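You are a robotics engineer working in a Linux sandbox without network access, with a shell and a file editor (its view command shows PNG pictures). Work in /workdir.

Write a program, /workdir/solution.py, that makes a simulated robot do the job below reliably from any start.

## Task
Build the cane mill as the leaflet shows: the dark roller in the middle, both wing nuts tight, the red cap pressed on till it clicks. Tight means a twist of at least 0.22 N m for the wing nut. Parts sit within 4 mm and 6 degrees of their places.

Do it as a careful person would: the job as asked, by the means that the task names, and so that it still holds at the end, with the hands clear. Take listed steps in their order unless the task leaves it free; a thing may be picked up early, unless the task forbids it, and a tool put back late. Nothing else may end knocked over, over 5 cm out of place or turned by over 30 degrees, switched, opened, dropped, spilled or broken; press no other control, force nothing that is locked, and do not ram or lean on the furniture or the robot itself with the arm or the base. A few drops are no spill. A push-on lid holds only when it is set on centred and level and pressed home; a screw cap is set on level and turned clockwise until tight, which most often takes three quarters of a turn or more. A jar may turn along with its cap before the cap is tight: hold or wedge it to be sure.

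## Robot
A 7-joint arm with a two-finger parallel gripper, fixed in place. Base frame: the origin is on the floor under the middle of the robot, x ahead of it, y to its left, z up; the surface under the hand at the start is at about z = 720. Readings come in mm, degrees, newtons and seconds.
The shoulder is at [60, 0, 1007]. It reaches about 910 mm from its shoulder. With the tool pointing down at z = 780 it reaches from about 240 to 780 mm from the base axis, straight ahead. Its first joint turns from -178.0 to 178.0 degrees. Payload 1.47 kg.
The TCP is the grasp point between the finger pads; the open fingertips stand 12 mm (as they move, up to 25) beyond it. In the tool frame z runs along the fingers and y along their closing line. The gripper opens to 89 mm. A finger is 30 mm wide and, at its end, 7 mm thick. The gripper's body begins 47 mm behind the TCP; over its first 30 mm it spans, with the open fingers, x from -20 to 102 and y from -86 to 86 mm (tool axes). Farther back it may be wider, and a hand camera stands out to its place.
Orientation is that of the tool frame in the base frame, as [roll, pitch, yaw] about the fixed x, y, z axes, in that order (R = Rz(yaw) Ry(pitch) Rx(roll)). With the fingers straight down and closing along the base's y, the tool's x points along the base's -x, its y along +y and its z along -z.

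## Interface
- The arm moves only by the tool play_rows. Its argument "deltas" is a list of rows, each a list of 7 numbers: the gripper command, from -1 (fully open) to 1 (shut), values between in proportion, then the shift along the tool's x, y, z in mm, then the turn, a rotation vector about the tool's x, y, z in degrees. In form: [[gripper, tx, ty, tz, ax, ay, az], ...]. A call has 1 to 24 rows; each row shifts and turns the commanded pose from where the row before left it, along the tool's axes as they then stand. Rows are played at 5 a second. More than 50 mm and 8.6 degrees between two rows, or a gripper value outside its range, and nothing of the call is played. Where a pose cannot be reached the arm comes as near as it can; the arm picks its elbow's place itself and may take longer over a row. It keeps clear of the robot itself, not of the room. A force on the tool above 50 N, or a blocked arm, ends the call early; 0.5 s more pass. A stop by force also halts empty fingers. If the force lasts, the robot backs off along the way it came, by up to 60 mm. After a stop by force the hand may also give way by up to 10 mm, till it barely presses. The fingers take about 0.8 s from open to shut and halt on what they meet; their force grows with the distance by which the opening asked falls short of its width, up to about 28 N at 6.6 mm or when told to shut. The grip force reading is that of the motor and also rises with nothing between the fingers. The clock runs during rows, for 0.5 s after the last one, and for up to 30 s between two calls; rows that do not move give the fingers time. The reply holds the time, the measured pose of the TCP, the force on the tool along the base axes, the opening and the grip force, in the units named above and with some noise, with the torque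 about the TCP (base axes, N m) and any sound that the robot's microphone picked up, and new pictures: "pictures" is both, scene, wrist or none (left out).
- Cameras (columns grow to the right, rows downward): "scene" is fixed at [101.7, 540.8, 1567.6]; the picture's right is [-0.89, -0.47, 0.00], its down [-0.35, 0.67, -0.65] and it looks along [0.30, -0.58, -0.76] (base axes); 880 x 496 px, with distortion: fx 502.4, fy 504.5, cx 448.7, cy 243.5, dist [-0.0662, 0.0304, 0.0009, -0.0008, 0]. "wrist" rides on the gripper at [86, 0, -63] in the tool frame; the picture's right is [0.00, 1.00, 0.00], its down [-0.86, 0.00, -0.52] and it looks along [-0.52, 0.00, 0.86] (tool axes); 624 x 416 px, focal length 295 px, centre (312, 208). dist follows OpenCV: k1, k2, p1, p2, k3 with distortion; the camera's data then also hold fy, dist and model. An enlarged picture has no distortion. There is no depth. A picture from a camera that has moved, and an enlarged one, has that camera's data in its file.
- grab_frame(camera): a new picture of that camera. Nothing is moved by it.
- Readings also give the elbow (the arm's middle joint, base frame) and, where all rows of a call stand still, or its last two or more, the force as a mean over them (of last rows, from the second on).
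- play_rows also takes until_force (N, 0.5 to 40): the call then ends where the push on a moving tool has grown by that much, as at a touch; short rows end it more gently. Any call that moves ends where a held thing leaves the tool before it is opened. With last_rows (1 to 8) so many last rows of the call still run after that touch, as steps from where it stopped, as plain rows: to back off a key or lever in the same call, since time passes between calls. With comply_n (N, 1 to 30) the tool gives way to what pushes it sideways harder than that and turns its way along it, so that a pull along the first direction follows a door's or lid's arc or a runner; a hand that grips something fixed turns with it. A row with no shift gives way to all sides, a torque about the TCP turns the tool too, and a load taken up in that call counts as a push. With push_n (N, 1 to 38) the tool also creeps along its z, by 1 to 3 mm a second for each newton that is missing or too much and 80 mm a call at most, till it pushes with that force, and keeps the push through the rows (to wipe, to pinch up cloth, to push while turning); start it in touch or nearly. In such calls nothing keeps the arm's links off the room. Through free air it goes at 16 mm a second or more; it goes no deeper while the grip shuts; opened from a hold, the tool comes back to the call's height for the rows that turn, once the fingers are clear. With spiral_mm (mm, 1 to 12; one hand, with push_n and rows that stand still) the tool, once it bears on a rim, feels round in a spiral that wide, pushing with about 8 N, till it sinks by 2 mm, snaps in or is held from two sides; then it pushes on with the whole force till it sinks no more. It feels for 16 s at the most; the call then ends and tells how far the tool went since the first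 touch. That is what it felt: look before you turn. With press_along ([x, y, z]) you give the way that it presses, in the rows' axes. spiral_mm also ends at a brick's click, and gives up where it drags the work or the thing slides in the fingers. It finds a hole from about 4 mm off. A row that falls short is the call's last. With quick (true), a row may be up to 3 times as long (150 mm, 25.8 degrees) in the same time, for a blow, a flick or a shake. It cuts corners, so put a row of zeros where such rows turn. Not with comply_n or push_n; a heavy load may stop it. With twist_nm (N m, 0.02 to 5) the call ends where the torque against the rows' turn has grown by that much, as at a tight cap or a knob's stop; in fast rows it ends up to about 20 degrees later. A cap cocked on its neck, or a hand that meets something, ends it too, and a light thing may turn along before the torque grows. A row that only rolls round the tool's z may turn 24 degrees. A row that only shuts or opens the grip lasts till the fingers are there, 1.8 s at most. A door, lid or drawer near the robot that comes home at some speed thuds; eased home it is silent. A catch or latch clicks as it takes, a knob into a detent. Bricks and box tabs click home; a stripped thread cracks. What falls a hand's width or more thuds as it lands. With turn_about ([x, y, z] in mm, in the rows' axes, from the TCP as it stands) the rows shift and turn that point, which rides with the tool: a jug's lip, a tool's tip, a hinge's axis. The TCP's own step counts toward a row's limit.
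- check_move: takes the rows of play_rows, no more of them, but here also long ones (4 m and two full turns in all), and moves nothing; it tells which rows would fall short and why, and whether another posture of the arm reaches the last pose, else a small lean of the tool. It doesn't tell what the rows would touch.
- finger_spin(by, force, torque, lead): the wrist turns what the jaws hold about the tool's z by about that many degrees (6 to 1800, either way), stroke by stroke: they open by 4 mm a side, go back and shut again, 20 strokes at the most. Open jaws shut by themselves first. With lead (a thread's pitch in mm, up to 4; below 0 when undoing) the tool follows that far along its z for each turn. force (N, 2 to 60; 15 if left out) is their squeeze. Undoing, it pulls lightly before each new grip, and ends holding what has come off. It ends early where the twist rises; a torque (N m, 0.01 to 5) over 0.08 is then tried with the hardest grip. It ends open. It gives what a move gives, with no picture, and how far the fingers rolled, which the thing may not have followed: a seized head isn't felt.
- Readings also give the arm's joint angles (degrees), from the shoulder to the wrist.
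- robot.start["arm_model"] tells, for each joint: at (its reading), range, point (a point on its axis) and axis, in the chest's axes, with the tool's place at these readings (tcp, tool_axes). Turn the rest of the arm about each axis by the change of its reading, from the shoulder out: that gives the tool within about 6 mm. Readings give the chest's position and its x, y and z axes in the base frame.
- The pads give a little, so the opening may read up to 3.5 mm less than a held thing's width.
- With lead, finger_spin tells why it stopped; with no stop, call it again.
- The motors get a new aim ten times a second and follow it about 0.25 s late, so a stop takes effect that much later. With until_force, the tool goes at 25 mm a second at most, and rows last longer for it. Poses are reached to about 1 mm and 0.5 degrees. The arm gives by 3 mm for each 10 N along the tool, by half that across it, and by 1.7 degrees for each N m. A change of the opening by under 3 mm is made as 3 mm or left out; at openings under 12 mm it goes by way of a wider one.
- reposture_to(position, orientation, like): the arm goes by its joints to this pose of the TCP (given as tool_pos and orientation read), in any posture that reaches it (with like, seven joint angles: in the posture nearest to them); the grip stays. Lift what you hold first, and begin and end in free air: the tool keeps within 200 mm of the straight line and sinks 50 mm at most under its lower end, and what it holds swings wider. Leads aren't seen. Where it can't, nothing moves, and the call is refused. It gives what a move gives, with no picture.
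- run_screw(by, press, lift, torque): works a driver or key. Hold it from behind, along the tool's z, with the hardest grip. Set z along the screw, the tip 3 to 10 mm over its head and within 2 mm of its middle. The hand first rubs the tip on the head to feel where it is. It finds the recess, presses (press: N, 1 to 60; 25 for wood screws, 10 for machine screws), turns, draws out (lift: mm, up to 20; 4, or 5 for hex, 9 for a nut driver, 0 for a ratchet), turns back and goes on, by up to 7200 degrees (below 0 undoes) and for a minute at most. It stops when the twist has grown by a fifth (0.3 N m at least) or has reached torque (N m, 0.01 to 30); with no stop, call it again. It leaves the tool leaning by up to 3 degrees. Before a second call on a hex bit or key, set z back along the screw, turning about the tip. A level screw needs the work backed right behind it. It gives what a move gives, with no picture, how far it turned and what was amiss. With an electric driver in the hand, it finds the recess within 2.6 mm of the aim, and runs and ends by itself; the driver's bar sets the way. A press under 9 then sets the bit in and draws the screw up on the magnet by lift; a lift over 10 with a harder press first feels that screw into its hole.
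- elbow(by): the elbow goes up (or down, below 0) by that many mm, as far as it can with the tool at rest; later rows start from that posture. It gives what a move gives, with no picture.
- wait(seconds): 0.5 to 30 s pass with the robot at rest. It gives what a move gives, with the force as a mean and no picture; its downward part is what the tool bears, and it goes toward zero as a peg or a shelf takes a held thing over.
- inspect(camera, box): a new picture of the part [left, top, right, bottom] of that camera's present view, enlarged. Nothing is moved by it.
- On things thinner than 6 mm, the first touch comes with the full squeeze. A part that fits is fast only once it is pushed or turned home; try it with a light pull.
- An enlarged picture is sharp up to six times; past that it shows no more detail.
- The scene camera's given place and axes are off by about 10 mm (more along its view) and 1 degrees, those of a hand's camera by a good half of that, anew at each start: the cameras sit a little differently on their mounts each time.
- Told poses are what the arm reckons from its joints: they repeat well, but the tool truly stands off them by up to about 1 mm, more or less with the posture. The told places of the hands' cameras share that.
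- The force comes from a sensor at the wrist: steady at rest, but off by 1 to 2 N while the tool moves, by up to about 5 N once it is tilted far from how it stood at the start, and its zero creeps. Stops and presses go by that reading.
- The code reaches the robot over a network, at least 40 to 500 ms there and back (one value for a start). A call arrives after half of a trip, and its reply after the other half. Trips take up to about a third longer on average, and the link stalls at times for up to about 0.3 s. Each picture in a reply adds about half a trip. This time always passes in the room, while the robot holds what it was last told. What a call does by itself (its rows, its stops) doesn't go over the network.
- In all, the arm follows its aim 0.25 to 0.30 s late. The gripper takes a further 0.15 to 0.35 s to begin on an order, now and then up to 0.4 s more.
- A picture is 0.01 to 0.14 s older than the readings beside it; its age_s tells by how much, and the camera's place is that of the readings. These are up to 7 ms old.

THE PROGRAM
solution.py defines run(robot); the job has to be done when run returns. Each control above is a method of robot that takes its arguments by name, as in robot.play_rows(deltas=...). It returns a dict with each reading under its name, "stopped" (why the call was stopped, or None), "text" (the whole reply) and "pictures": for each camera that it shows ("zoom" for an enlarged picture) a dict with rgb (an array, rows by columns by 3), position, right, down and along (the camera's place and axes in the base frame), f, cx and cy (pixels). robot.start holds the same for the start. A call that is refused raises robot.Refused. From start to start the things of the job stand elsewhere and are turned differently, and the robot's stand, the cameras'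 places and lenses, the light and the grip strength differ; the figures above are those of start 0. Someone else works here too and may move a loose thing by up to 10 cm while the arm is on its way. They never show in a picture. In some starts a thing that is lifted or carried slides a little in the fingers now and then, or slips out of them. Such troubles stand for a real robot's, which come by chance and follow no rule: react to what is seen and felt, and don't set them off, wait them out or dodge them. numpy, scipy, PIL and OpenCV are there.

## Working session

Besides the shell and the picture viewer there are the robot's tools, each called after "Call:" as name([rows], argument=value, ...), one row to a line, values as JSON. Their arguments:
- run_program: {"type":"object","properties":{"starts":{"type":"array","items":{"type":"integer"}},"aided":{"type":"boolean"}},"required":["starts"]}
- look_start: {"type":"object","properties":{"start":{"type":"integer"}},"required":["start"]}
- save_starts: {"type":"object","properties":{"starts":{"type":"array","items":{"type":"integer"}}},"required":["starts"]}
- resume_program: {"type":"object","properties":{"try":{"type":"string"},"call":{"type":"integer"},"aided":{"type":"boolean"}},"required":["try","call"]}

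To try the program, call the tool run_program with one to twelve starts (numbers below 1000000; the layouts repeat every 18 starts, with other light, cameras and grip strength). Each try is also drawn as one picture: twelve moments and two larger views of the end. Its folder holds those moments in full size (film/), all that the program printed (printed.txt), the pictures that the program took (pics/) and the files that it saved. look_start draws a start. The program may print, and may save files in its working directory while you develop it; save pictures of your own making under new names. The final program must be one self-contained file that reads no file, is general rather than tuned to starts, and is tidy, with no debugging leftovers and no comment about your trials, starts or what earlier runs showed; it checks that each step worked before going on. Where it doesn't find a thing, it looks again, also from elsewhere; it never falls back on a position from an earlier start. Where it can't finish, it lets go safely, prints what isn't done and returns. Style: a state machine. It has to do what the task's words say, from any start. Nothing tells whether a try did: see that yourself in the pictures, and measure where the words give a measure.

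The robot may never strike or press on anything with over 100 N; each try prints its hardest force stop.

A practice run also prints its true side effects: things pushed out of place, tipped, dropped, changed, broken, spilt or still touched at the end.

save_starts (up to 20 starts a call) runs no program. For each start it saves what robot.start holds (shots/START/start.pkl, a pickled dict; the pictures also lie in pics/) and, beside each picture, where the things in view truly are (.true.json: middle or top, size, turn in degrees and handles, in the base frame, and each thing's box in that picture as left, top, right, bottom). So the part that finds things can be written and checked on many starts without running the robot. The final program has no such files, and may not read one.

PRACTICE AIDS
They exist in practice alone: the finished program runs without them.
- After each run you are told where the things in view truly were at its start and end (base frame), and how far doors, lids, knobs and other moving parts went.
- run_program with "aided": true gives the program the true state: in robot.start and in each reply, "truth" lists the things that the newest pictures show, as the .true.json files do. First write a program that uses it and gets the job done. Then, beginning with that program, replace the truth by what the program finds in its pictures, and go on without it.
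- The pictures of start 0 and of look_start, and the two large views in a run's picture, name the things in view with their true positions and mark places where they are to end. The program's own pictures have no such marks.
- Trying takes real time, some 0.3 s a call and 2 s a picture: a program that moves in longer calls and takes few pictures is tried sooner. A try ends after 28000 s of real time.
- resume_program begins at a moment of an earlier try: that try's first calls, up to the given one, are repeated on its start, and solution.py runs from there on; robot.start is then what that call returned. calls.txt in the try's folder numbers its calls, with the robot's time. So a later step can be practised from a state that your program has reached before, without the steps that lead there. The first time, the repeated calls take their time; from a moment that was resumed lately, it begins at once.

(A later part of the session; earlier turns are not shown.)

```bash
cd /workdir/dev; ls; wc -l src/*; ls ../runs | tail -20; free -g
```

```text
build.py
caltest.py
dbuild.py
drops.pkl
drops_stat.py
drops_where.py
droptest.py
droptest2.py
droptest3.py
droptest4.py
ed.py
exp
f.sh
findtest.py
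he0.pkl
lib.py
m.py
mini.py
mont.py
orth.py
plantest.py
presses.py
searchtest.py
seats.sh
shapefit.py
showv.py
src
stocktest.py
survey
tk.py
v.sh
views0.pkl
views1.pkl
waytest.py
   261 src/10_geometry.py
   100 src/20_shapes.py
   134 src/25_kinds.py
   216 src/30_vision.py
   363 src/35_finding.py
   210 src/40_arm.py
   363 src/45_planning.py
   619 src/50_job.py
  2266 total
029_start75
029_start76
029_start77
029_start78
030_start77
031_start77
032_start77
033_start75
034_start75
035_start75
036_start77
037_start78
038_start79
038_start80
038_start81
038_start82
038_start85
038_start86
039_start81
040_start81
               total        used        free      shared  buff/cache   available
Mem:               3           0           3           0           0           3
Swap:              0           0           0
```

```bash
cd /workdir/dev; cat src/40_arm.py
```

```text
# --------------------------------------------------------------------------------------
# The arm
# --------------------------------------------------------------------------------------

SHOULDER = np.array([60.0, 0.0, 1007.0])
FULL_OPENING = 88.8
TOOL_DOWN = np.diag([-1.0, 1.0, -1.0])
OUT_OF_REACH = "out of reach"


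def polar_pose(azimuth, radius, z, lean_out, lean_left, spin):
    """A tool pose about the shoulder. With no spin the camera is on the outer side."""
    around = turn(UP * azimuth)
    R = around @ turn((lean_left, -lean_out, 0)) @ turn(UP * (180 - spin)) @ TOOL_DOWN
    return pose(around @ (radius, 0, z) + SHOULDER * (1, 1, 0), R)


def polar_of(T):
    out = T[:3, 3] - SHOULDER
    R = turn(UP * -heading(out)) @ T[:3, :3]
    lean = unit(np.cross(-UP, R[:, 2])) * angle_between(-UP, R[:, 2])
    spin = wrap(-heading(turn(-lean) @ R[:, 0]))
    return np.array([heading(out), np.hypot(*out[:2]), T[2, 3], -lean[1], lean[0], spin])


def between(a, b, step=40.0, turn_step=8.0):
    """Poses on the straight way from a (left out) to b."""
    shift, rotvec = b[:3, 3] - a[:3, 3], turn_of(b[:3, :3] @ a[:3, :3].T)
    count = int(np.ceil(max(np.linalg.norm(shift) / step, np.linalg.norm(rotvec) / turn_step, 1)))
    return [pose(a[:3, 3] + t * shift, turn(t * rotvec) @ a[:3, :3])
            for t in np.arange(1, count + 1) / count]


def round_about(a, b, step=30.0, turn_step=7.0):
    """Poses from a (left out) round the shoulder to b, never across the wrist's end stop."""
    ends = polar_of(a), polar_of(b)
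    fine = [polar_pose(*p) for p in np.linspace(*ends, 9)]
    need = max(max(np.linalg.norm(q[:3, 3] - p[:3, 3]) / step,
                   np.linalg.norm(turn_of(p[:3, :3].T @ q[:3, :3])) / turn_step)
               for p, q in zip(fine, fine[1:]))
    return [polar_pose(*p) for p in np.linspace(*ends, int(8 * need) + 2)[1:]]


class Kinematics:
    """Joint angles for tool poses, with the elbow kept up."""

    def __init__(self, start):
        model, chest = start["arm_model"], start["chest position"]
        self.at, self.axes = np.array(model["at"]), unit(model["axis"])
        self.points = np.add(model["point"], chest)
        self.tool = pose(np.add(model["tcp"], chest), np.array(model["tool_axes"]).T)
        self.low, self.high = (np.array(model["range"]) + (2, -2)).T
        self.low[[1, 3]] = -53, 25      # not leaning far back, nor stretched

    def forward(self, q):
        """Tool poses, and the joints' points and axes, for rows of joint angles."""
        T, points, axes = np.tile(np.eye(4), (len(q), 1, 1)), [], []
        for point, axis, angles in zip(self.points, self.axes, (q - self.at).T):
            points.append(T[:, :3, :3] @ point + T[:, :3, 3])
            axes.append(T[:, :3, :3] @ axis)
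            joint = np.tile(np.eye(4), (len(q), 1, 1))
            joint[:, :3, :3] = turn(angles[:, None] * axis)
            joint[:, :3, 3] = point - joint[:, :3, :3] @ point
            T = T @ joint
        return T @ self.tool, np.stack(points, 1), np.stack(axes, 1)

    def solve(self, poses, near=None, margin=1.0):
        """Joint angles, the joints' points, and whether each pose is reached, off the joints' ends."""
        poses = np.asarray(poses)
        if near is None:
            near = [(p[0], 20, 0, 100, 0, 60 - p[3], p[5]) for p in map(polar_of, poses)]
        q = np.broadcast_to(near, (len(poses), 7))
        ease = np.array([1, 1, 0.15, 1, 1, 1, 1])
        for _ in range(25):
            q = np.clip(q, self.low + 8 * margin, self.high - 8 * margin * (np.arange(7) != 3))
            T, points, axes = self.forward(q)
            error = np.c_[(poses[:, :3, 3] - T[:, :3, 3]) / 300,
                          np.radians(turn_of(poses[:, :3, :3] @ T[:, :3, :3].transpose(0, 2, 1)))]
            if np.abs(error).max() < 1e-3:
                break
            J = np.concatenate([np.cross(axes, T[:, None, :3, 3] - points) / 300, axes], axis=2)
            J = J * ease[:, None]
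            gain = np.linalg.solve(J.transpose(0, 2, 1) @ J + 1e-3 * np.eye(6), error[..., None])
            step = np.degrees(J @ gain)[..., 0] * ease
            q = q + step / np.maximum(1, np.abs(step).max(1, keepdims=True) / 20)
        return q, points, np.abs(error).max(1) < 4e-3


class Arm:
    """The robot's controls, in terms of tool poses."""

    def __init__(self, robot):
        self.robot, self.reply = robot, robot.start
        self.kinematics = Kinematics(robot.start)
        self.hand_eye = NOMINAL_HAND_EYE
        self.aim, self.jaws = self.tool, FULL_OPENING       # the pose and the opening asked
        self.clicked = False

    @property
    def tool(self):
        R = Rotation.from_euler("xyz", self.reply["orientation"], degrees=True).as_matrix()
        return pose(self.reply["tool_pos"], R)

    @property
    def opening(self):
        return self.reply["width"]

    @property
    def force(self):
        return np.array(self.reply["contact_force"])

    @property
    def twist(self):
        """The torque against a clockwise turn about the upright."""
        return self.reply["wrist_torque"][2]

    @property
    def joints(self):
        return np.array(self.reply["joint angles"])

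    def call(self, control, **arguments):
        try:
            self.reply = getattr(self.robot, control)(**arguments)
        except self.robot.Refused as refusal:
            raise Trouble(f"{control} was refused: {refusal}") from None
        heard = self.reply["text"].partition("heard:")[2].partition("\n")[0]
        self.clicked |= "click" in heard or "snap" in heard
        return self.reply["stopped"] or (OUT_OF_REACH if OUT_OF_REACH in self.reply["text"] else None)

    def step_to(self, goal):
        """The row that takes the aim to a pose. The robot counts in tenths of a mm; so does the aim."""
        step = inverse(self.aim) @ goal
        shift, rotvec = np.round(step[:3, 3], 1), np.round(turn_of(step[:3, :3]), 2)
        self.aim = self.aim @ pose(shift, turn(rotvec))
        return [*shift.tolist(), *rotvec.tolist()]

    def follow(self, poses, rest=0, **options):
        """Move through poses and rest for some rows; returns why it was stopped, if it was."""
        goals, grip = [*poses, *[None] * rest], 1 - 2 * self.jaws / FULL_OPENING
        for first in range(0, len(goals), 24):
            path, rows = [self.aim], []
            for goal in goals[first:first + 24]:
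                rows.append([grip, *([0.0] * 6 if goal is None else self.step_to(goal))])
                path.append(self.aim)
            self.aim = path[0]
            stopped = self.call("play_rows", deltas=rows, **options)
            self.aim = path[-1]
            if stopped and "row's line" in stopped:
                fine = [T for a, b in zip(path, path[1:]) for T in between(a, b, 0.5, 0.5)]
                self.aim = min(fine, key=lambda T: sum(self.miss(T)))
            elif stopped or "push_n" in options:
                self.aim = self.tool
            elif np.linalg.norm(self.force) < 2 and self.miss(self.aim)[0] > 3:
                self.aim = self.tool        # the robot had given way by itself
            if stopped:
                return stopped
        return None

    def move(self, goal, step=40.0, rest=0, **options):
        return self.follow(between(self.aim, goal, step), rest, **options)

    def miss(self, goal):
        """How far (mm, degrees) the tool is from a pose."""
        return (float(np.linalg.norm(goal[:3, 3] - self.tool[:3, 3])),
                float(np.linalg.norm(turn_of(goal[:3, :3].T @ self.tool[:3, :3]))))

    def set_jaws(self, opening):
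        self.jaws = float(np.clip(opening, 0.0, FULL_OPENING))
        self.follow([], rest=3)

    def reposture(self, goal, joints=None, splits=2):
        """Go by the joints to a pose high above the table, with the elbow up."""
        joints = self.kinematics.solve([goal])[0][0] if joints is None else joints
        angles = Rotation.from_matrix(goal[:3, :3]).as_euler("xyz", degrees=True)
        try:
            stopped = self.call("reposture_to", position=goal[:3, 3].tolist(), orientation=angles.tolist(),
                                like=joints.tolist())
        except Trouble:
            if not splits:
                raise
            halfway = (self.joints + joints) / 2        # the tool would sink too far there: lift it
            via = self.kinematics.forward(halfway[None])[0][0]
            via[2, 3] = max(via[2, 3], min(self.aim[2, 3], goal[2, 3]))
            return (self.reposture(via, self.kinematics.solve([via], halfway)[0][0], splits - 1)
                    or self.reposture(goal, joints, splits - 1))
        self.aim = self.tool if stopped else goal
        return stopped

    def look(self, window=None):
        """A view from the hand's camera, enlarged to a window of its picture if one is given."""
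        if window is None:
            picture = self.robot.grab_frame(camera="wrist")["pictures"]["wrist"]
        else:
            box_ = [int(round(v)) for v in window]
            picture = self.robot.inspect(camera="wrist", box=box_)["pictures"]["zoom"]
        return View(picture, self.hand_eye, self.opening)

    def look_at(self, points, margin=12.0):
        """A view enlarged to some points, with a margin (mm) round them."""
        lens = self.robot.start["pictures"]["wrist"]
        size = np.array(lens["rgb"].shape[1::-1])
        seen = apply(inverse(self.tool @ self.hand_eye), points)
        scale = lens["f"] / np.maximum(seen[:, 2:], 30.0)
        uv = (lens["cx"], lens["cy"]) + seen[:, :2] * scale
        low, high = (uv - margin * scale).min(0).clip(0, size), (uv + margin * scale).max(0).clip(0, size)
        span = size * np.clip(((high - low) / size).max(), 1 / 5, 1)
        corner = np.clip((low + high - span) / 2, 0, size - span)
        return self.look([*corner, *(corner + span)])
```

```bash
cd /workdir/dev; sed -n 1,330p src/50_job.py
```

```text
# --------------------------------------------------------------------------------------
# The job
# --------------------------------------------------------------------------------------

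NUT_TORQUE = 0.30       # N m; well over the 0.22 that counts as tight
THREAD_PITCH = 1.25
GIVE = 0.6              # mm by which the arm yields to a newton along the tool
PATIENCE = 16           # new attempts at one step before the job is given up
TILES = ((0, 0, 324, 216), (300, 0, 624, 216), (0, 150, 324, 366), (300, 150, 624, 366))
NEAR_TILES = ((0, 50, 324, 266), (300, 50, 624, 266))


class State(enum.Enum):
    SURVEY = enum.auto()        # look over the whole table
    SEARCH = enum.auto()        # look closely round a place where a missing thing may be
    CHOOSE = enum.auto()        # plan the next move of a part
    LOCATE = enum.auto()        # look at it again from over it
    PICK = enum.auto()
    GRAB = enum.auto()          # anyhow, out of a place where no proper hold fits
    SLIDE = enum.auto()         # along the table, out of a tight place
    SET_DOWN = enum.auto()      # on the table, to be taken again in a better way
    SEAT = enum.auto()          # in the mill
    THREAD = enum.auto()        # start a nut on its stud
    TIGHTEN = enum.auto()
    TWIST = enum.auto()         # ease a bush that binds into its seat
    PRESS = enum.auto()
    CHECK = enum.auto()
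    RECOVER = enum.auto()
    LAY_DOWN = enum.auto()      # get rid of a part that is badly held
    DONE = enum.auto()


class Job:
    """Builds the mill. Each state is a method that returns the next state or raises Trouble."""

    def __init__(self, robot):
        self.arm = Arm(robot)
        self.world = World(self.arm.kinematics)
        self.steps, self.built = leaflet_steps(), []
        self.hue = self.mill = None
        self.plan, self.building = None, False
        self.goal = None        # where the plan's part is to end
        self.grasp = None       # the held part's pose in the tool's frame
        self.grip_opening = 0.0
        self.leads, self.searched, self.surveyed, self.sweeps = [], [], False, 0
        self.mistaken = []      # finds that a closer look did not bear out
        self.troubles, self.attempts = [], 0    # in the present step: the states that failed, the plans made
        self.twists = 0

    def run(self, state=State.SURVEY):
        while state is not State.DONE:
            try:
                state = getattr(self, state.name.lower())()
            except (Trouble, ValueError) as trouble:
                print(f"{self.step.name}: {trouble}")
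                self.troubles.append(state)
                state = State.RECOVER if len(self.troubles) < PATIENCE + 4 else State.DONE
        left = [step.name for step in self.steps[len(self.built):]]
        print("Not done: " + ", ".join(left) if left else "The mill is built.")

    @property
    def step(self):
        return self.steps[len(self.built)]

    @property
    def part(self):
        return self.plan and self.plan.thing

    @property
    def held(self):
        """The held part's pose."""
        return self.arm.tool @ self.grasp

    @property
    def holding(self):
        return self.grasp is not None and abs(self.arm.opening - self.grip_opening) < 2.2

    @property
    def overlap(self):
        """How far the held part could slide down before it leaves the fingers."""
        tips = heights((finger_shape(self.plan.hold.grip.width), self.arm.tool))[0]
        return float(np.clip(heights((self.part.kind.shape, self.held))[1] - tips, 13, 32))

    def bodies(self, *left_out):
        return [t.body for t in self.world.without(*left_out)]

    # ---- moving about

    def go(self, goal, **options):
        stopped = self.arm.move(goal, **options)
        if stopped or self.arm.miss(goal)[0] > 6:
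            raise Trouble(f"a move did not arrive ({stopped})")

    def go_high(self, goal, joints=None):
        stopped = self.arm.reposture(goal, joints)
        if stopped:
            raise Trouble(f"a move over the table was stopped ({stopped})")

    def way_up(self, tool, rise, near=None):
        thing = self.part if self.grasp is not None else None
        load = thing and (thing.kind.shape, self.grasp)
        for margin in (1.0, 0.0):
            way = self.world.way_up(tool, rise, self.world.without(thing), load, near, margin)
            if way:
                return way
        raise Trouble("there is no free way for the arm")

    def rise(self, by):
        """Straight up by so much at least, gently at first, and on to a pose over everything."""
        aim = self.arm.aim
        way, clear = self.way_up(aim, by, self.arm.joints), shifted(aim, UP * min(by, 30))
        stopped = self.arm.follow(between(aim, clear, 10) + between(clear, way.corner)
                                  + between(way.corner, way.top))
        if stopped:
            raise Trouble(f"the way up was stopped ({stopped})")

    def get_clear(self):
        """Up over everything, from wherever the tool is. Returns whether it got there."""
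        arm, level = self.arm, self.world.ceiling() + 20
        try:
            self.rise(HOVER * (arm.aim[2, 3] < level))
            return True
        except Trouble:
            return not arm.move(shifted(arm.aim, UP * max(0, level - arm.aim[2, 3])), step=10, until_force=10)

    def come_over(self, tool, height, rise):
        """From over everything to some height over a pose."""
        way, goal = self.way_up(tool, rise), shifted(tool, UP * height)
        self.go_high(way.top, way.joints)
        stopped = self.arm.follow(between(way.top, way.corner) + between(way.corner, goal), rest=2)
        if stopped or self.arm.miss(goal)[0] > 6:
            raise Trouble(f"the way down did not arrive ({stopped})")

    def carry_over(self, height, rise):
        """Take the held part to some height over its goal; low, so that it cannot fall far."""
        arm, end = self.arm, shifted(self.plan.drop, UP * height)
        load = self.part.kind.shape, self.grasp
        path = self.world.low_way(arm.aim, end, self.world.without(self.part), load, self.overlap)
        stopped = path and arm.follow(path, rest=2)
        if stopped and stopped != OUT_OF_REACH:
            raise Trouble(f"the {self.part.kind.name} did not arrive ({stopped})")
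        if stopped or not path:
            self.rise(0 if path else HOVER)
            self.come_over(self.plan.drop, height, rise)

    # ---- looking

    def sweep(self):
        """Views of the whole table, from other places each time."""
        views, aside = [], wrap(9 * self.sweeps, 28)
        stations = [((azimuth + aside, 500, 1150, 33), (None, *TILES)) for azimuth in (-56, -28, 0, 28, 56)]
        stations += [((azimuth + aside, 380, 1100, 8), NEAR_TILES) for azimuth in (48, 16, -16, -48)]
        self.sweeps += 1
        self.arm.set_jaws(FULL_OPENING)
        for station, windows in stations:
            self.go_high(polar_pose(*station, 0, 0))
            views += [self.arm.look(window) for window in windows]
        return views

    def find_mill(self, views):
        """Find the base, and from close views of it, how the camera sits on the hand."""
        arm, self.hue = self.arm, table_hue(views)
        finder = Finder(views, self.hue)
        found = finder.find(MILL, 1, MILL.rests)
        if not found:
            raise Trouble("the mill's base was not found")
        mill = found[0]
        close = best_views(views, BASE, mill.pose, most=3)
        azimuth, radius = polar_of(mill.pose)[:2]
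        for z, *attitude in ((260, 0, 0, -125), (200, 0, 0, -40), (260, 15, 12, 40), (200, 0, 0, 110)):
            self.go_high(polar_pose(azimuth, radius - 20, TABLE + 260, *attitude))
            self.go(shifted(arm.aim, UP * (z - 260)), rest=1)
            close += [arm.look_at(apply(mill.pose, BASE.corners)),
                      arm.look_at(apply(mill.pose, [(SLOT_X, 0, 40), (0, 70, 44), (0, -70, 44)]))]
        self.go(shifted(arm.aim, UP * 60))
        hand_eye, mill.pose, support = calibrate(close, mill.pose)
        if support < 0.55:
            raise Trouble("the mill's base was not seen clearly")
        for view in views:
            view.hand_eye = arm.hand_eye = hand_eye
        self.mill, self.world.table = mill, finder.table
        self.world.things = [mill, find_leaflet([v for v in views if v.f < 1.2 * views[0].f], mill)]

    def forget(self, *things):
        """These things are no longer known; the search for them begins where they were."""
        self.world.things = self.world.without(*things)
        self.leads += [thing.middle for thing in things]

    def moved(self, views, near=None):
        """The loose things (round a point) that the views should show and do not; nudged ones are followed."""
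        gone = []
        for thing in self.world.movable():
            if near is None or np.linalg.norm((thing.middle - near)[:2]) < 190:
                others = self.bodies(thing)
                showing = best_views(views, *thing.body, others, most=2, least=0.7)
                if showing:
                    T, support = fit_pose(showing, *thing.body, (2, 2, 0, 0, 0, 2), others, reach=3)
                    if support < 0.4:
                        gone.append(thing)
                    elif support > 0.7 and np.linalg.norm((T - thing.pose)[:3, 3]) > 2.5 and thing is not self.part:
                        thing.pose = T
        return gone

    def take_stock(self, views, near=None):
        """Find what is missing in new views, and say where to go on."""
        world = self.world
        self.forget(*self.moved(views, near))
        finder = Finder(views, self.hue, world.things, world.table, self.mistaken)
        world.things = finder.known
        for kind in world.missing():
            as_laid_out = near is None and not self.built and kind not in (KINGS, PALES)
            seats = [self.goal] if self.building and kind is self.step.kind else []
            finder.find(kind, kind.count - len(world.all(kind)), kind.rests[:1] if as_laid_out else kind.rests,
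                        near, seats, least=0.66 if near is None else 0.58)
        self.leads += [thing.middle for thing in finder.doubtful if not finder.clashes(thing)][:4]
        self.leads += [point for kind in world.missing() for point in finder.blobs(kind, finder.on_table, 2)]
        self.leads = [p for p in self.leads if all(np.linalg.norm((p - q)[:2]) > 45 for q in self.searched)]
        if world.missing() and self.leads and len(self.searched) < (7 if self.surveyed else 3):
            return State.SEARCH
        if world.missing() and not self.surveyed:
            return State.SURVEY
        self.leads, self.searched, self.surveyed = [], [], False
        return State.CHOOSE

    def refit(self, thing, views):
        """Correct a loose thing's pose from close views, the last of which has to show it."""
        shape, others = thing.kind.shape, self.bodies(thing)
        turns = np.arange(-5, 6) * 110 / shape.radius if thing.kind.period or thing.tilt % 175 > 5 else (0,)
        T = search_pose(views[-1:], shape, thing.settled(), 6, 1.0, turns, others)
        fits = [fit_pose(views, shape, T, (2, 2, 0.2, 0.2, 0.2, 4), others)]
        for lift in (0, 6, 12) if fits[0][1] < 0.8 else ():     # it may be perched on something
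            start = shifted(T, unit(views[-1].camera[:3, 3] - thing.middle) * lift)
            perched, support = fit_pose(views, shape, start, (3, 3, 3, 4, 4, 4), others, reach=3)
            fits.append((perched, support - 0.05))
        T = max(fits, key=lambda fit: fit[1])[0]
        if shape in SHAFTS:
            T = search_pose(views, SHAFTS[shape], T, 1, 0.5, range(-45, 45, 3), others, axis=T[:3, 2])
        T, support = fit_pose(views[-1:], shape, T, (0.5, 0.5, 0, 0, 0, 0.3), others)
        if support < 0.45:
            self.mistaken.append(thing)
            raise Trouble(f"the {thing.kind.name} is not where it was")
        change, thing.pose = T @ inverse(thing.pose), T
        return change

    def refit_grasp(self):
        """Look how the part lies between the fingers, where it may have slid or swung."""
        shape, grip, others = self.part.kind.shape, self.plan.hold.grip, self.bodies(self.part)
        views = [self.arm.look_at(apply(self.held, shape.corners), 12)]
        tool = views[0].tool
        T, across = tool @ self.grasp, tool[:3, 1]
        aside, at = unit(np.cross(across, -UP)), apply(T, grip.at)
        down, swings = np.cross(aside, across), np.arange(-4, 5) * min(5, 120 / shape.radius)
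        if shape is STRAINER:       # seen edge on, it does not tell a swing
            swings = (0,)
        slips = np.array(list(itertools.product(np.arange(-1, self.overlap), swings)))
        poses = [shifted(turned(T, across * angle, at), down * d) for d, angle in slips]
        T = best_of(views, shape, T, poses, 1.0, others, np.sqrt(np.abs(slips)) @ (0.02, 0.03))[1]
        T, support = fit_pose(views, shape, T, (0.3, 1, 0.3, 0.3, 0.5, 3 if grip.round else 0.5), others,
                              axes=np.c_[aside, across, down], about=at)
        if support < 0.4:
            raise Trouble(f"the {self.part.kind.name} was not seen in the hand")
        self.grasp = inverse(tool) @ T
        self.grasp[1, 3] -= apply(self.grasp, grip.at)[1]       # the pads centre it
        self.part.pose = self.held

    def on_shaft(self):
        """Look at the roller under the held part. Returns the part's place on the roller as that stands."""
        goal = self.goal
        roller = min((t for t in self.built if t.kind in (KINGS, PALES)),
                     key=lambda t: np.linalg.norm(t.pose[:2, 3] - goal[:2, 3]))
        shape, upright = roller.kind.shape, pose((*goal[:2, 3], roller.pose[2, 3]), goal[:3, :3])
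        top, others = SHAFTS[shape], self.bodies(roller)
        views = [self.arm.look_at(apply(upright, shape.solids[3].corners), 12)]
        T = search_pose(views, top, upright, 3.5, 0.5, np.arange(-45, 45, 3), others)
        T, support = fit_pose(views, top, T, (1.5, 1.5, 0.3, 0, 0, 5), others, reach=0.7)
        if support < 0.3:
            raise Trouble(f"the {roller.kind.name}'s shaft was not seen")
        spin = wrap(heading(T[:3, 0]) - heading(goal[:3, 0]), 90) * bool(self.part.kind.period)
        return pose((*T[:2, 3], goal[2, 3]), turn(UP * spin) @ goal[:3, :3])

    # ---- handling the held part

    def height(self):
        """How far the held part is over its goal."""
        return self.held[2, 3] - self.goal[2, 3]

    def carry_to(self, T, height, **options):
        self.go(shifted(T, UP * height) @ inverse(self.grasp), **options)

    def lower(self, place, entries, force, down_to=0.0):
        """Move the held part down over a place, slowly where it may meet something, till it is resisted."""
        levels, end = [self.height()], down_to or -GIVE * force - 1
        while levels[-1] > end:
            near = levels[-1] < 6 or any(-2.5 < levels[-1] - entry < 6 for entry in entries)
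            levels.append(max(levels[-1] - (np.clip(force / 3, 1, 2) if near else 5), end))
        path = [shifted(place, UP * z) @ inverse(self.grasp) for z in levels[1:]]
        self.arm.follow(path, rest=2, until_force=force)
        if not self.holding:
            raise Trouble(f"the {self.part.kind.name} left the hand")

    def insert(self, place, entries, down_to, enough):
        """Bring the held part down to some height over a place, feeling for the way where it catches."""
        arm = self.arm
        for attempt in range(len(entries) + 3):
            self.lower(place, entries, 6, down_to)
            stuck = self.height()
            if stuck > max(enough, down_to + 2.5):
                self.lower(place, entries, 9, down_to)
            if self.height() < enough or attempt and self.height() < min(entries[-1] - 6, 12):
                return      # past all rims, it is more likely to have slid in the fingers than to be caught
            down = (arm.aim[:3, :3].T @ -UP).tolist()
            if self.height() > stuck - 2.5 and self.part.kind in (GEARS, CRANKS) and attempt:
                arm.follow([turned(arm.aim, UP * a, place[:3, 3]) for a in (2, 4, 6, 4, 2, 0, -2, -4, -6, -4, -2, 0)],
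                           push_n=6, press_along=down)
            if self.height() > stuck - 2.5:
                arm.follow([], rest=5, push_n=9, spiral_mm=2.5, press_along=down)
                aside = (self.held[:3, 3] - place[:3, 3]) * (1, 1, 0)
                if np.linalg.norm(aside) > 5:
                    break
                if self.height() < stuck - 2:
                    place = shifted(place, aside)
        if self.height() > enough:
            raise Trouble(f"the {self.part.kind.name} did not go in")

    def let_go(self):
        self.part.pose, self.grasp = self.held, None
        self.arm.set_jaws(max(self.plan.hold.grip.width, self.arm.opening) + 7)

    def screw(self, degrees, lead=THREAD_PITCH, pace=12.0, **options):
        """Turn the tool clockwise about the stud, sinking by lead for each full turn."""
```

```bash
cd /workdir/dev; sed -n 331,620p src/50_job.py
```

```text
        angles = np.linspace(0, degrees, int(np.ceil(abs(degrees) / pace)) + 1)[1:]
        return self.arm.follow([shifted(turned(self.arm.aim, -UP * a, self.goal[:3, 3]), -UP * lead * a / 360)
                                for a in angles], **options)

    # ---- states

    def survey(self):
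        views = self.sweep()
        if self.mill is None:
            self.find_mill(views)
        self.leads, self.surveyed = [], True
        return self.take_stock(views)

    def search(self):
        point = np.r_[self.leads.pop(0)[:2], TABLE + 20]
        self.searched.append(point)
        ring, views = point + np.c_[circle(SEARCH_RADIUS, sides=8), np.zeros(8)], []
        self.arm.set_jaws(FULL_OPENING)
        for out, left in ((10, -26), (-22, 0), (10, 26)):
            self.go_high(self.world.vantage(point, out + 8 * (len(self.troubles) % 3 - 1), left))
            views += [self.arm.look(), self.arm.look_at(ring, 0)]
        return self.take_stock(views, point)

    def choose(self):
        if len(self.built) == len(self.steps) or self.attempts > PATIENCE:
            return State.DONE
        self.plan, self.attempts, self.twists = None, self.attempts + 1, 0
        if not self.world.loose(self.step.kind):
            raise Trouble(f"no {self.step.kind.name} was found")
        self.plan, self.building = self.world.plan_for(self.step, self.mill.pose @ self.step.place)
        self.goal = shifted(self.plan.drop @ inverse(self.plan.hold.tool), -UP * self.step.release * self.building)
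        return State.LOCATE

    def locate(self):
        arm, world, plan, part = self.arm, self.world, self.plan, self.part
        corners, middle = apply(part.pose, part.kind.shape.corners), part.middle
        if arm.jaws < FULL_OPENING:
            arm.set_jaws(FULL_OPENING)
        self.go_high(world.vantage(middle, -12, 14 * (-1) ** self.attempts))
        views = [arm.look(), arm.look_at(corners, 20)]
        self.forget(*self.moved(views, middle))
        if self.leads:
            return State.SEARCH
        self.come_over(plan.pick, HOVER, HOVER)
        change = self.refit(part, [views[1], arm.look_at(corners)])
        plan.pick = change @ plan.pick
        if np.linalg.norm(part.middle - middle) + np.linalg.norm(turn_of(change[:3, :3])) / 2 > 3:
            source = plan.pick @ inverse(plan.hold.tool)
            pick = world.best_pose(part.kind, plan.hold, source[None], world.without(part), (8, 4), HOVER)
            if not pick or plan.hold.rough or not plan.hold.grip.lifts:
                self.rise(0)
                return State.CHOOSE
            plan.opening = pick[2]
        return State.GRAB if plan.hold.rough else State.PICK

    def pick(self):
        arm, plan, grip = self.arm, self.plan, self.plan.hold.grip
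        self.world.failed_holds.append(plan.hold)
        arm.set_jaws(plan.opening)
        self.go(shifted(plan.pick, UP * HOVER))
        if arm.move(plan.pick, step=8, rest=1, until_force=8) and arm.miss(plan.pick)[0] > 2.5:
            raise Trouble(f"the fingers met something on their way to the {self.part.kind.name}")
        if heights(self.part.body)[1] < TABLE + 6:      # so flat that the fingertips have to brush the table
            arm.move(shifted(plan.pick, -UP * 4), step=2)
        arm.set_jaws(0)
        at = apply(inverse(arm.tool) @ plan.pick @ inverse(plan.hold.tool), grip.at) * (1, 0, 1)
        if not -min(5, grip.width / 2) < arm.opening - grip.width < 2:
            arm.set_jaws(plan.opening)
            raise Trouble(f"the {self.part.kind.name} is not between the fingers")
        R = plan.hold.tool[:3, :3].T
        self.grasp, self.grip_opening = pose(at - R @ grip.at, R), arm.opening
        self.world.failed_holds.pop()
        if self.building and self.part.kind is NUTS and np.linalg.norm((self.held - self.goal)[:2, 3]) < 4:
            return State.TIGHTEN        # it is on its stud already
        return State.SEAT if self.building else State.SET_DOWN if grip.lifts else State.SLIDE

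    def grab(self):
        arm, plan = self.arm, self.plan
        self.world.failed_holds.append(plan.hold)
        arm.set_jaws(plan.opening)
        self.go(shifted(plan.pick, UP * HOVER))
        arm.move(plan.pick, step=5, rest=1, until_force=6)
        arm.set_jaws(0)
        self.grasp, self.grip_opening = inverse(arm.tool) @ self.part.pose, arm.opening
        if arm.opening < 2 or arm.move(shifted(arm.aim, UP * 24), step=4, until_force=10):
            self.let_go()
            raise Trouble(f"the {self.part.kind.name} did not come out")
        self.rise(HOVER)
        return State.LAY_DOWN

    def slide(self):
        self.go(shifted(self.arm.aim, (self.plan.drop - self.arm.aim)[:3, 3] * (1, 1, 0)), step=5, until_force=10)
        self.let_go()
        self.rise(HOVER)
        return State.CHOOSE

    def set_down(self):
        self.carry_over(self.overlap + 7, HOVER)
        self.refit_grasp()
        self.carry_to(self.goal, 8)
        self.lower(self.goal, (), 3)
        self.let_go()
        if not self.get_clear():
            raise Trouble("the way up was stopped")
        if self.part.kind is STRAINERS:
            return State.CHOOSE
        if self.part.tilt < 5:
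            self.part.pose = resting(self.part.kind.shape, self.goal[:3, :3], *self.part.middle[:2])
            return State.CHOOSE
        self.forget(self.part)          # it may have rolled or tipped
        return State.SEARCH

    def seat(self):
        step = self.step
        hover = step.entries[0] - step.release + self.overlap + 7
        self.carry_over(hover, hover)
        self.refit_grasp()
        if step.kind is NUTS:
            return State.THREAD
        first = self.on_shaft() if step.caught else self.goal
        self.carry_to(first, step.entries[0] + 7)
        if step.caught:
            self.insert(first, step.entries, step.caught, step.caught + 3)
            self.carry_to(self.goal, step.caught, step=1, rest=1)
        self.arm.clicked = False
        self.insert(self.goal, step.entries, step.release, step.pressed or 3)
        binds = step.kind is BUSHES and self.height() > step.release + 1
        self.let_go()
        return State.TWIST if binds else State.PRESS if step.pressed else State.CHECK

    def thread(self):
        arm, entry = self.arm, self.step.entries[0]
        self.screw(-155 - arm.joints[6], lead=0)
        self.goal = pose(self.goal[:3, 3], yaw=heading(self.held[:3, 0]))
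        self.carry_to(self.goal, entry + 7)
        self.lower(self.goal, (entry - 2,), 4)
        if not entry - 6 < self.height() < entry + 1:
            raise Trouble("the wing nut did not meet its stud")
        arm.move(shifted(arm.aim, -UP * 2), rest=2)
        if self.screw(270, pace=8, twist_nm=0.12, rest=2):
            self.screw(-155 - arm.joints[6])
            raise Trouble("the wing nut jammed on its stud")
        level = arm.tool[2, 3]
        easy = shifted(arm.aim, UP * (level - arm.aim[2, 3]))
        arm.move(shifted(easy, UP * 3.5), step=1.5, rest=3)
        if arm.tool[2, 3] > level + 1.8:
            raise Trouble("the wing nut did not take the thread")
        arm.move(easy, step=1.5)
        return State.TIGHTEN

    def tighten(self):
        """Half turns of the wrist till the nut bears, then small ones till it is tight."""
        arm, idle = self.arm, 0.0
        for _ in range(24):
            if arm.joints[6] > 25:
                arm.set_jaws(54)
                self.screw(-180, lead=0, rest=2)
                idle = arm.twist
                arm.set_jaws(0)
            if not self.holding:
                raise Trouble("the wings are not between the fingers")
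            bears = self.screw(115 - arm.joints[6], twist_nm=0.1, rest=2)
            for _ in range(14 if bears else 0):
                self.screw(1.5, rest=3)
                if arm.twist - idle > NUT_TORQUE:
                    if self.height() > 5.5:
                        raise Trouble("the wing nut jammed on its stud")
                    self.goal = pose(self.goal[:3, 3], yaw=heading(self.held[:3, 0]))
                    self.let_go()
                    return State.CHECK
        raise Trouble("the wing nut does not get tight")

    def twist(self):
        """Take the bush by the top of its flange, and turn it under a light push till it slips home."""
        arm, bush, axis = self.arm, self.part, self.goal[:3, 3]
        width, others = BUSHES.grips[0].width, self.world.without(bush)
        self.twists += 1

        def over(place, angle=0.0):
            return pose((*axis[:2], place[2, 3] + 16 + fingertip(width)), turn(UP * angle) @ self.plan.drop[:3, :3])

        def has_room(angle):
            return self.world.crowding(over(self.goal, angle), (width, width + 7), (BUSH, self.goal), others) is not None

        self.go(shifted(over(bush.pose), UP * 11), step=15)
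        arm.set_jaws(width + 7)
        arm.move(over(bush.pose), step=3, rest=1, until_force=4)
        arm.set_jaws(0)
        self.grasp, self.grip_opening = inverse(arm.tool) @ bush.pose, arm.opening
        sides = [itertools.takewhile(has_room, angles) for angles in (range(-3, -40, -3), range(6, 40, 3))]
        for last, angle in itertools.pairwise(itertools.chain((0, 0, 3), *sides)):
            level, turning = self.height(), turned(arm.aim, UP * (angle - last), arm.aim[:3, 3])
            if (level < 2.5 or arm.opening < width - 5
                    or arm.follow(between(arm.aim, turning, turn_step=3), rest=2, push_n=5)):
                break
            if self.height() < level - 1:
                arm.follow([], rest=6, push_n=5)
        self.let_go()
        return State.PRESS

    def press(self):
        """Press the part home with the fingertips, which also tells how deep it sits."""
        arm, kind = self.arm, self.part.kind
        opening = 0.0 if kind in (STRAINERS, KINGS, PALES, CAPS) else 18.0      # astride a shaft or a stud
        top = kind.shape.corners[np.hypot(*kind.shape.corners[:, :2].T) < 25, 2].max()
        home = pose(self.goal[:3, 3] + UP * (top + fingertip(opening)), arm.aim[:3, :3])
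        self.go(shifted(home, UP * (max(self.part.pose[2, 3] - self.goal[2, 3], 0) + 6)), step=15)
        arm.set_jaws(opening)
        arm.move(shifted(home, -UP * 3), step=2, rest=2, until_force=3)

        def is_home():
            return arm.clicked if kind is CAPS else arm.tool[2, 3] - home[2, 3] < 1.2

        if kind is BUSHES and not is_home() and self.twists < 3:
            self.part.pose = shifted(self.goal, UP * (arm.tool[2, 3] - home[2, 3]))
            return State.TWIST
        for force in (12, 19, 25, 31, 35, 38, 38) if self.step.pressed else (15,):
            if not is_home():
                arm.follow([], rest=10, push_n=force, comply_n=2)
        for _ in range(5 if self.step.pressed else 0):      # on up to the arm's own limit
            if is_home() or arm.move(shifted(arm.aim, -UP * 2), step=1, rest=5):
                break
        pressed = arm.clicked if kind is CAPS else arm.tool[2, 3] - home[2, 3] < 2.8
        arm.move(shifted(arm.aim, UP * (25 + GIVE * abs(arm.force[2]))), step=5, rest=2)
        if not pressed:
            raise Trouble(f"the {kind.name} could not be pressed home")
        return State.CHECK

    def check(self):
        """See that the part has stayed in its place."""
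        arm, part, place = self.arm, self.part, self.goal
        shape, others, part.pose = part.kind.shape, self.bodies(part), place
        self.rise(self.step.entries[0] + 15)
        corners, levels = apply(place, shape.corners), np.arange(-12, 25)
        views = [arm.look_at(corners, 20)]
        arm.move(arm.aim @ pose(Y * np.copysign(60, (SHOULDER - arm.aim[:3, 3]) @ arm.aim[:3, 1])), rest=2)
        views.append(arm.look_at(corners, 20))
        T = best_of(views, shape, place, [shifted(place, UP * z) for z in levels], 1.5, others,
                    0.02 * np.sqrt(np.abs(levels)))[1]
        T, support = fit_pose(views, shape, T, (1, 1, 1, 1.5, 1.5, 3), others, reach=3, about=T[:3, 3])
        off = T[:3, 3] - place[:3, 3]
        if support < 0.45 or np.hypot(*off[:2]) > 4 or not -7 < off[2] < 4:
            raise Trouble(f"the {part.kind.name} is not in its place")
        part.built_in = True
        self.built.append(part)
        self.plan, self.building, self.troubles, self.attempts = None, False, [], 0
        self.world.failed_holds, self.mistaken = [], []
        return State.CHOOSE

    def recover(self):
        """Go on with a part that is still well held, or else free the hand and look for the part."""
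        arm, failed, patient = self.arm, self.troubles[-1], len(self.troubles) < PATIENCE
        if self.grasp is not None:
            arm.follow([], rest=4)      # fingers that have lost their part take a moment to shut
            if self.holding and failed in (State.SEAT, State.THREAD) and self.troubles.count(failed) % 3 and patient:
                return State.SEAT
            guided = (self.building and np.linalg.norm((self.held - self.goal)[:2, 3]) < 4
                      and self.height() < self.step.entries[0] - 1)
            borne = failed in (State.TIGHTEN, State.TWIST) or not self.holding and (
                guided or heights((self.part.kind.shape, self.held))[0] < TABLE + 12)
            if arm.opening > 2 and not borne and failed is not State.LAY_DOWN:
                return State.LAY_DOWN
            self.let_go()
            if guided and failed is State.SEAT and patient:
                return State.PRESS
        if failed is State.CHOOSE:
            self.forget(*self.world.loose(self.step.kind))
        elif self.plan and self.part in self.world.things:
            self.forget(self.part)
        self.plan = None
        self.get_clear()
        if not patient or self.troubles.count(State.CHOOSE) > 3:
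            return State.DONE
        return State.SEARCH if self.leads else State.SURVEY

    def lay_down(self):
        arm, spots = self.arm, self.world.free_spots(self.part)
        if spots and self.get_clear():
            arm.reposture(polar_pose(*polar_of(pose(spots[0]))[:2], *polar_of(arm.aim)[2:]))
        arm.move(shifted(arm.aim, UP * (TABLE - arm.aim[2, 3])), step=5, until_force=4)
        self.let_go()
        self.forget(self.part)
        self.plan = None
        self.get_clear()
        return State.SEARCH if len(self.troubles) < PATIENCE else State.DONE


def run(robot):
    Job(robot).run()
```

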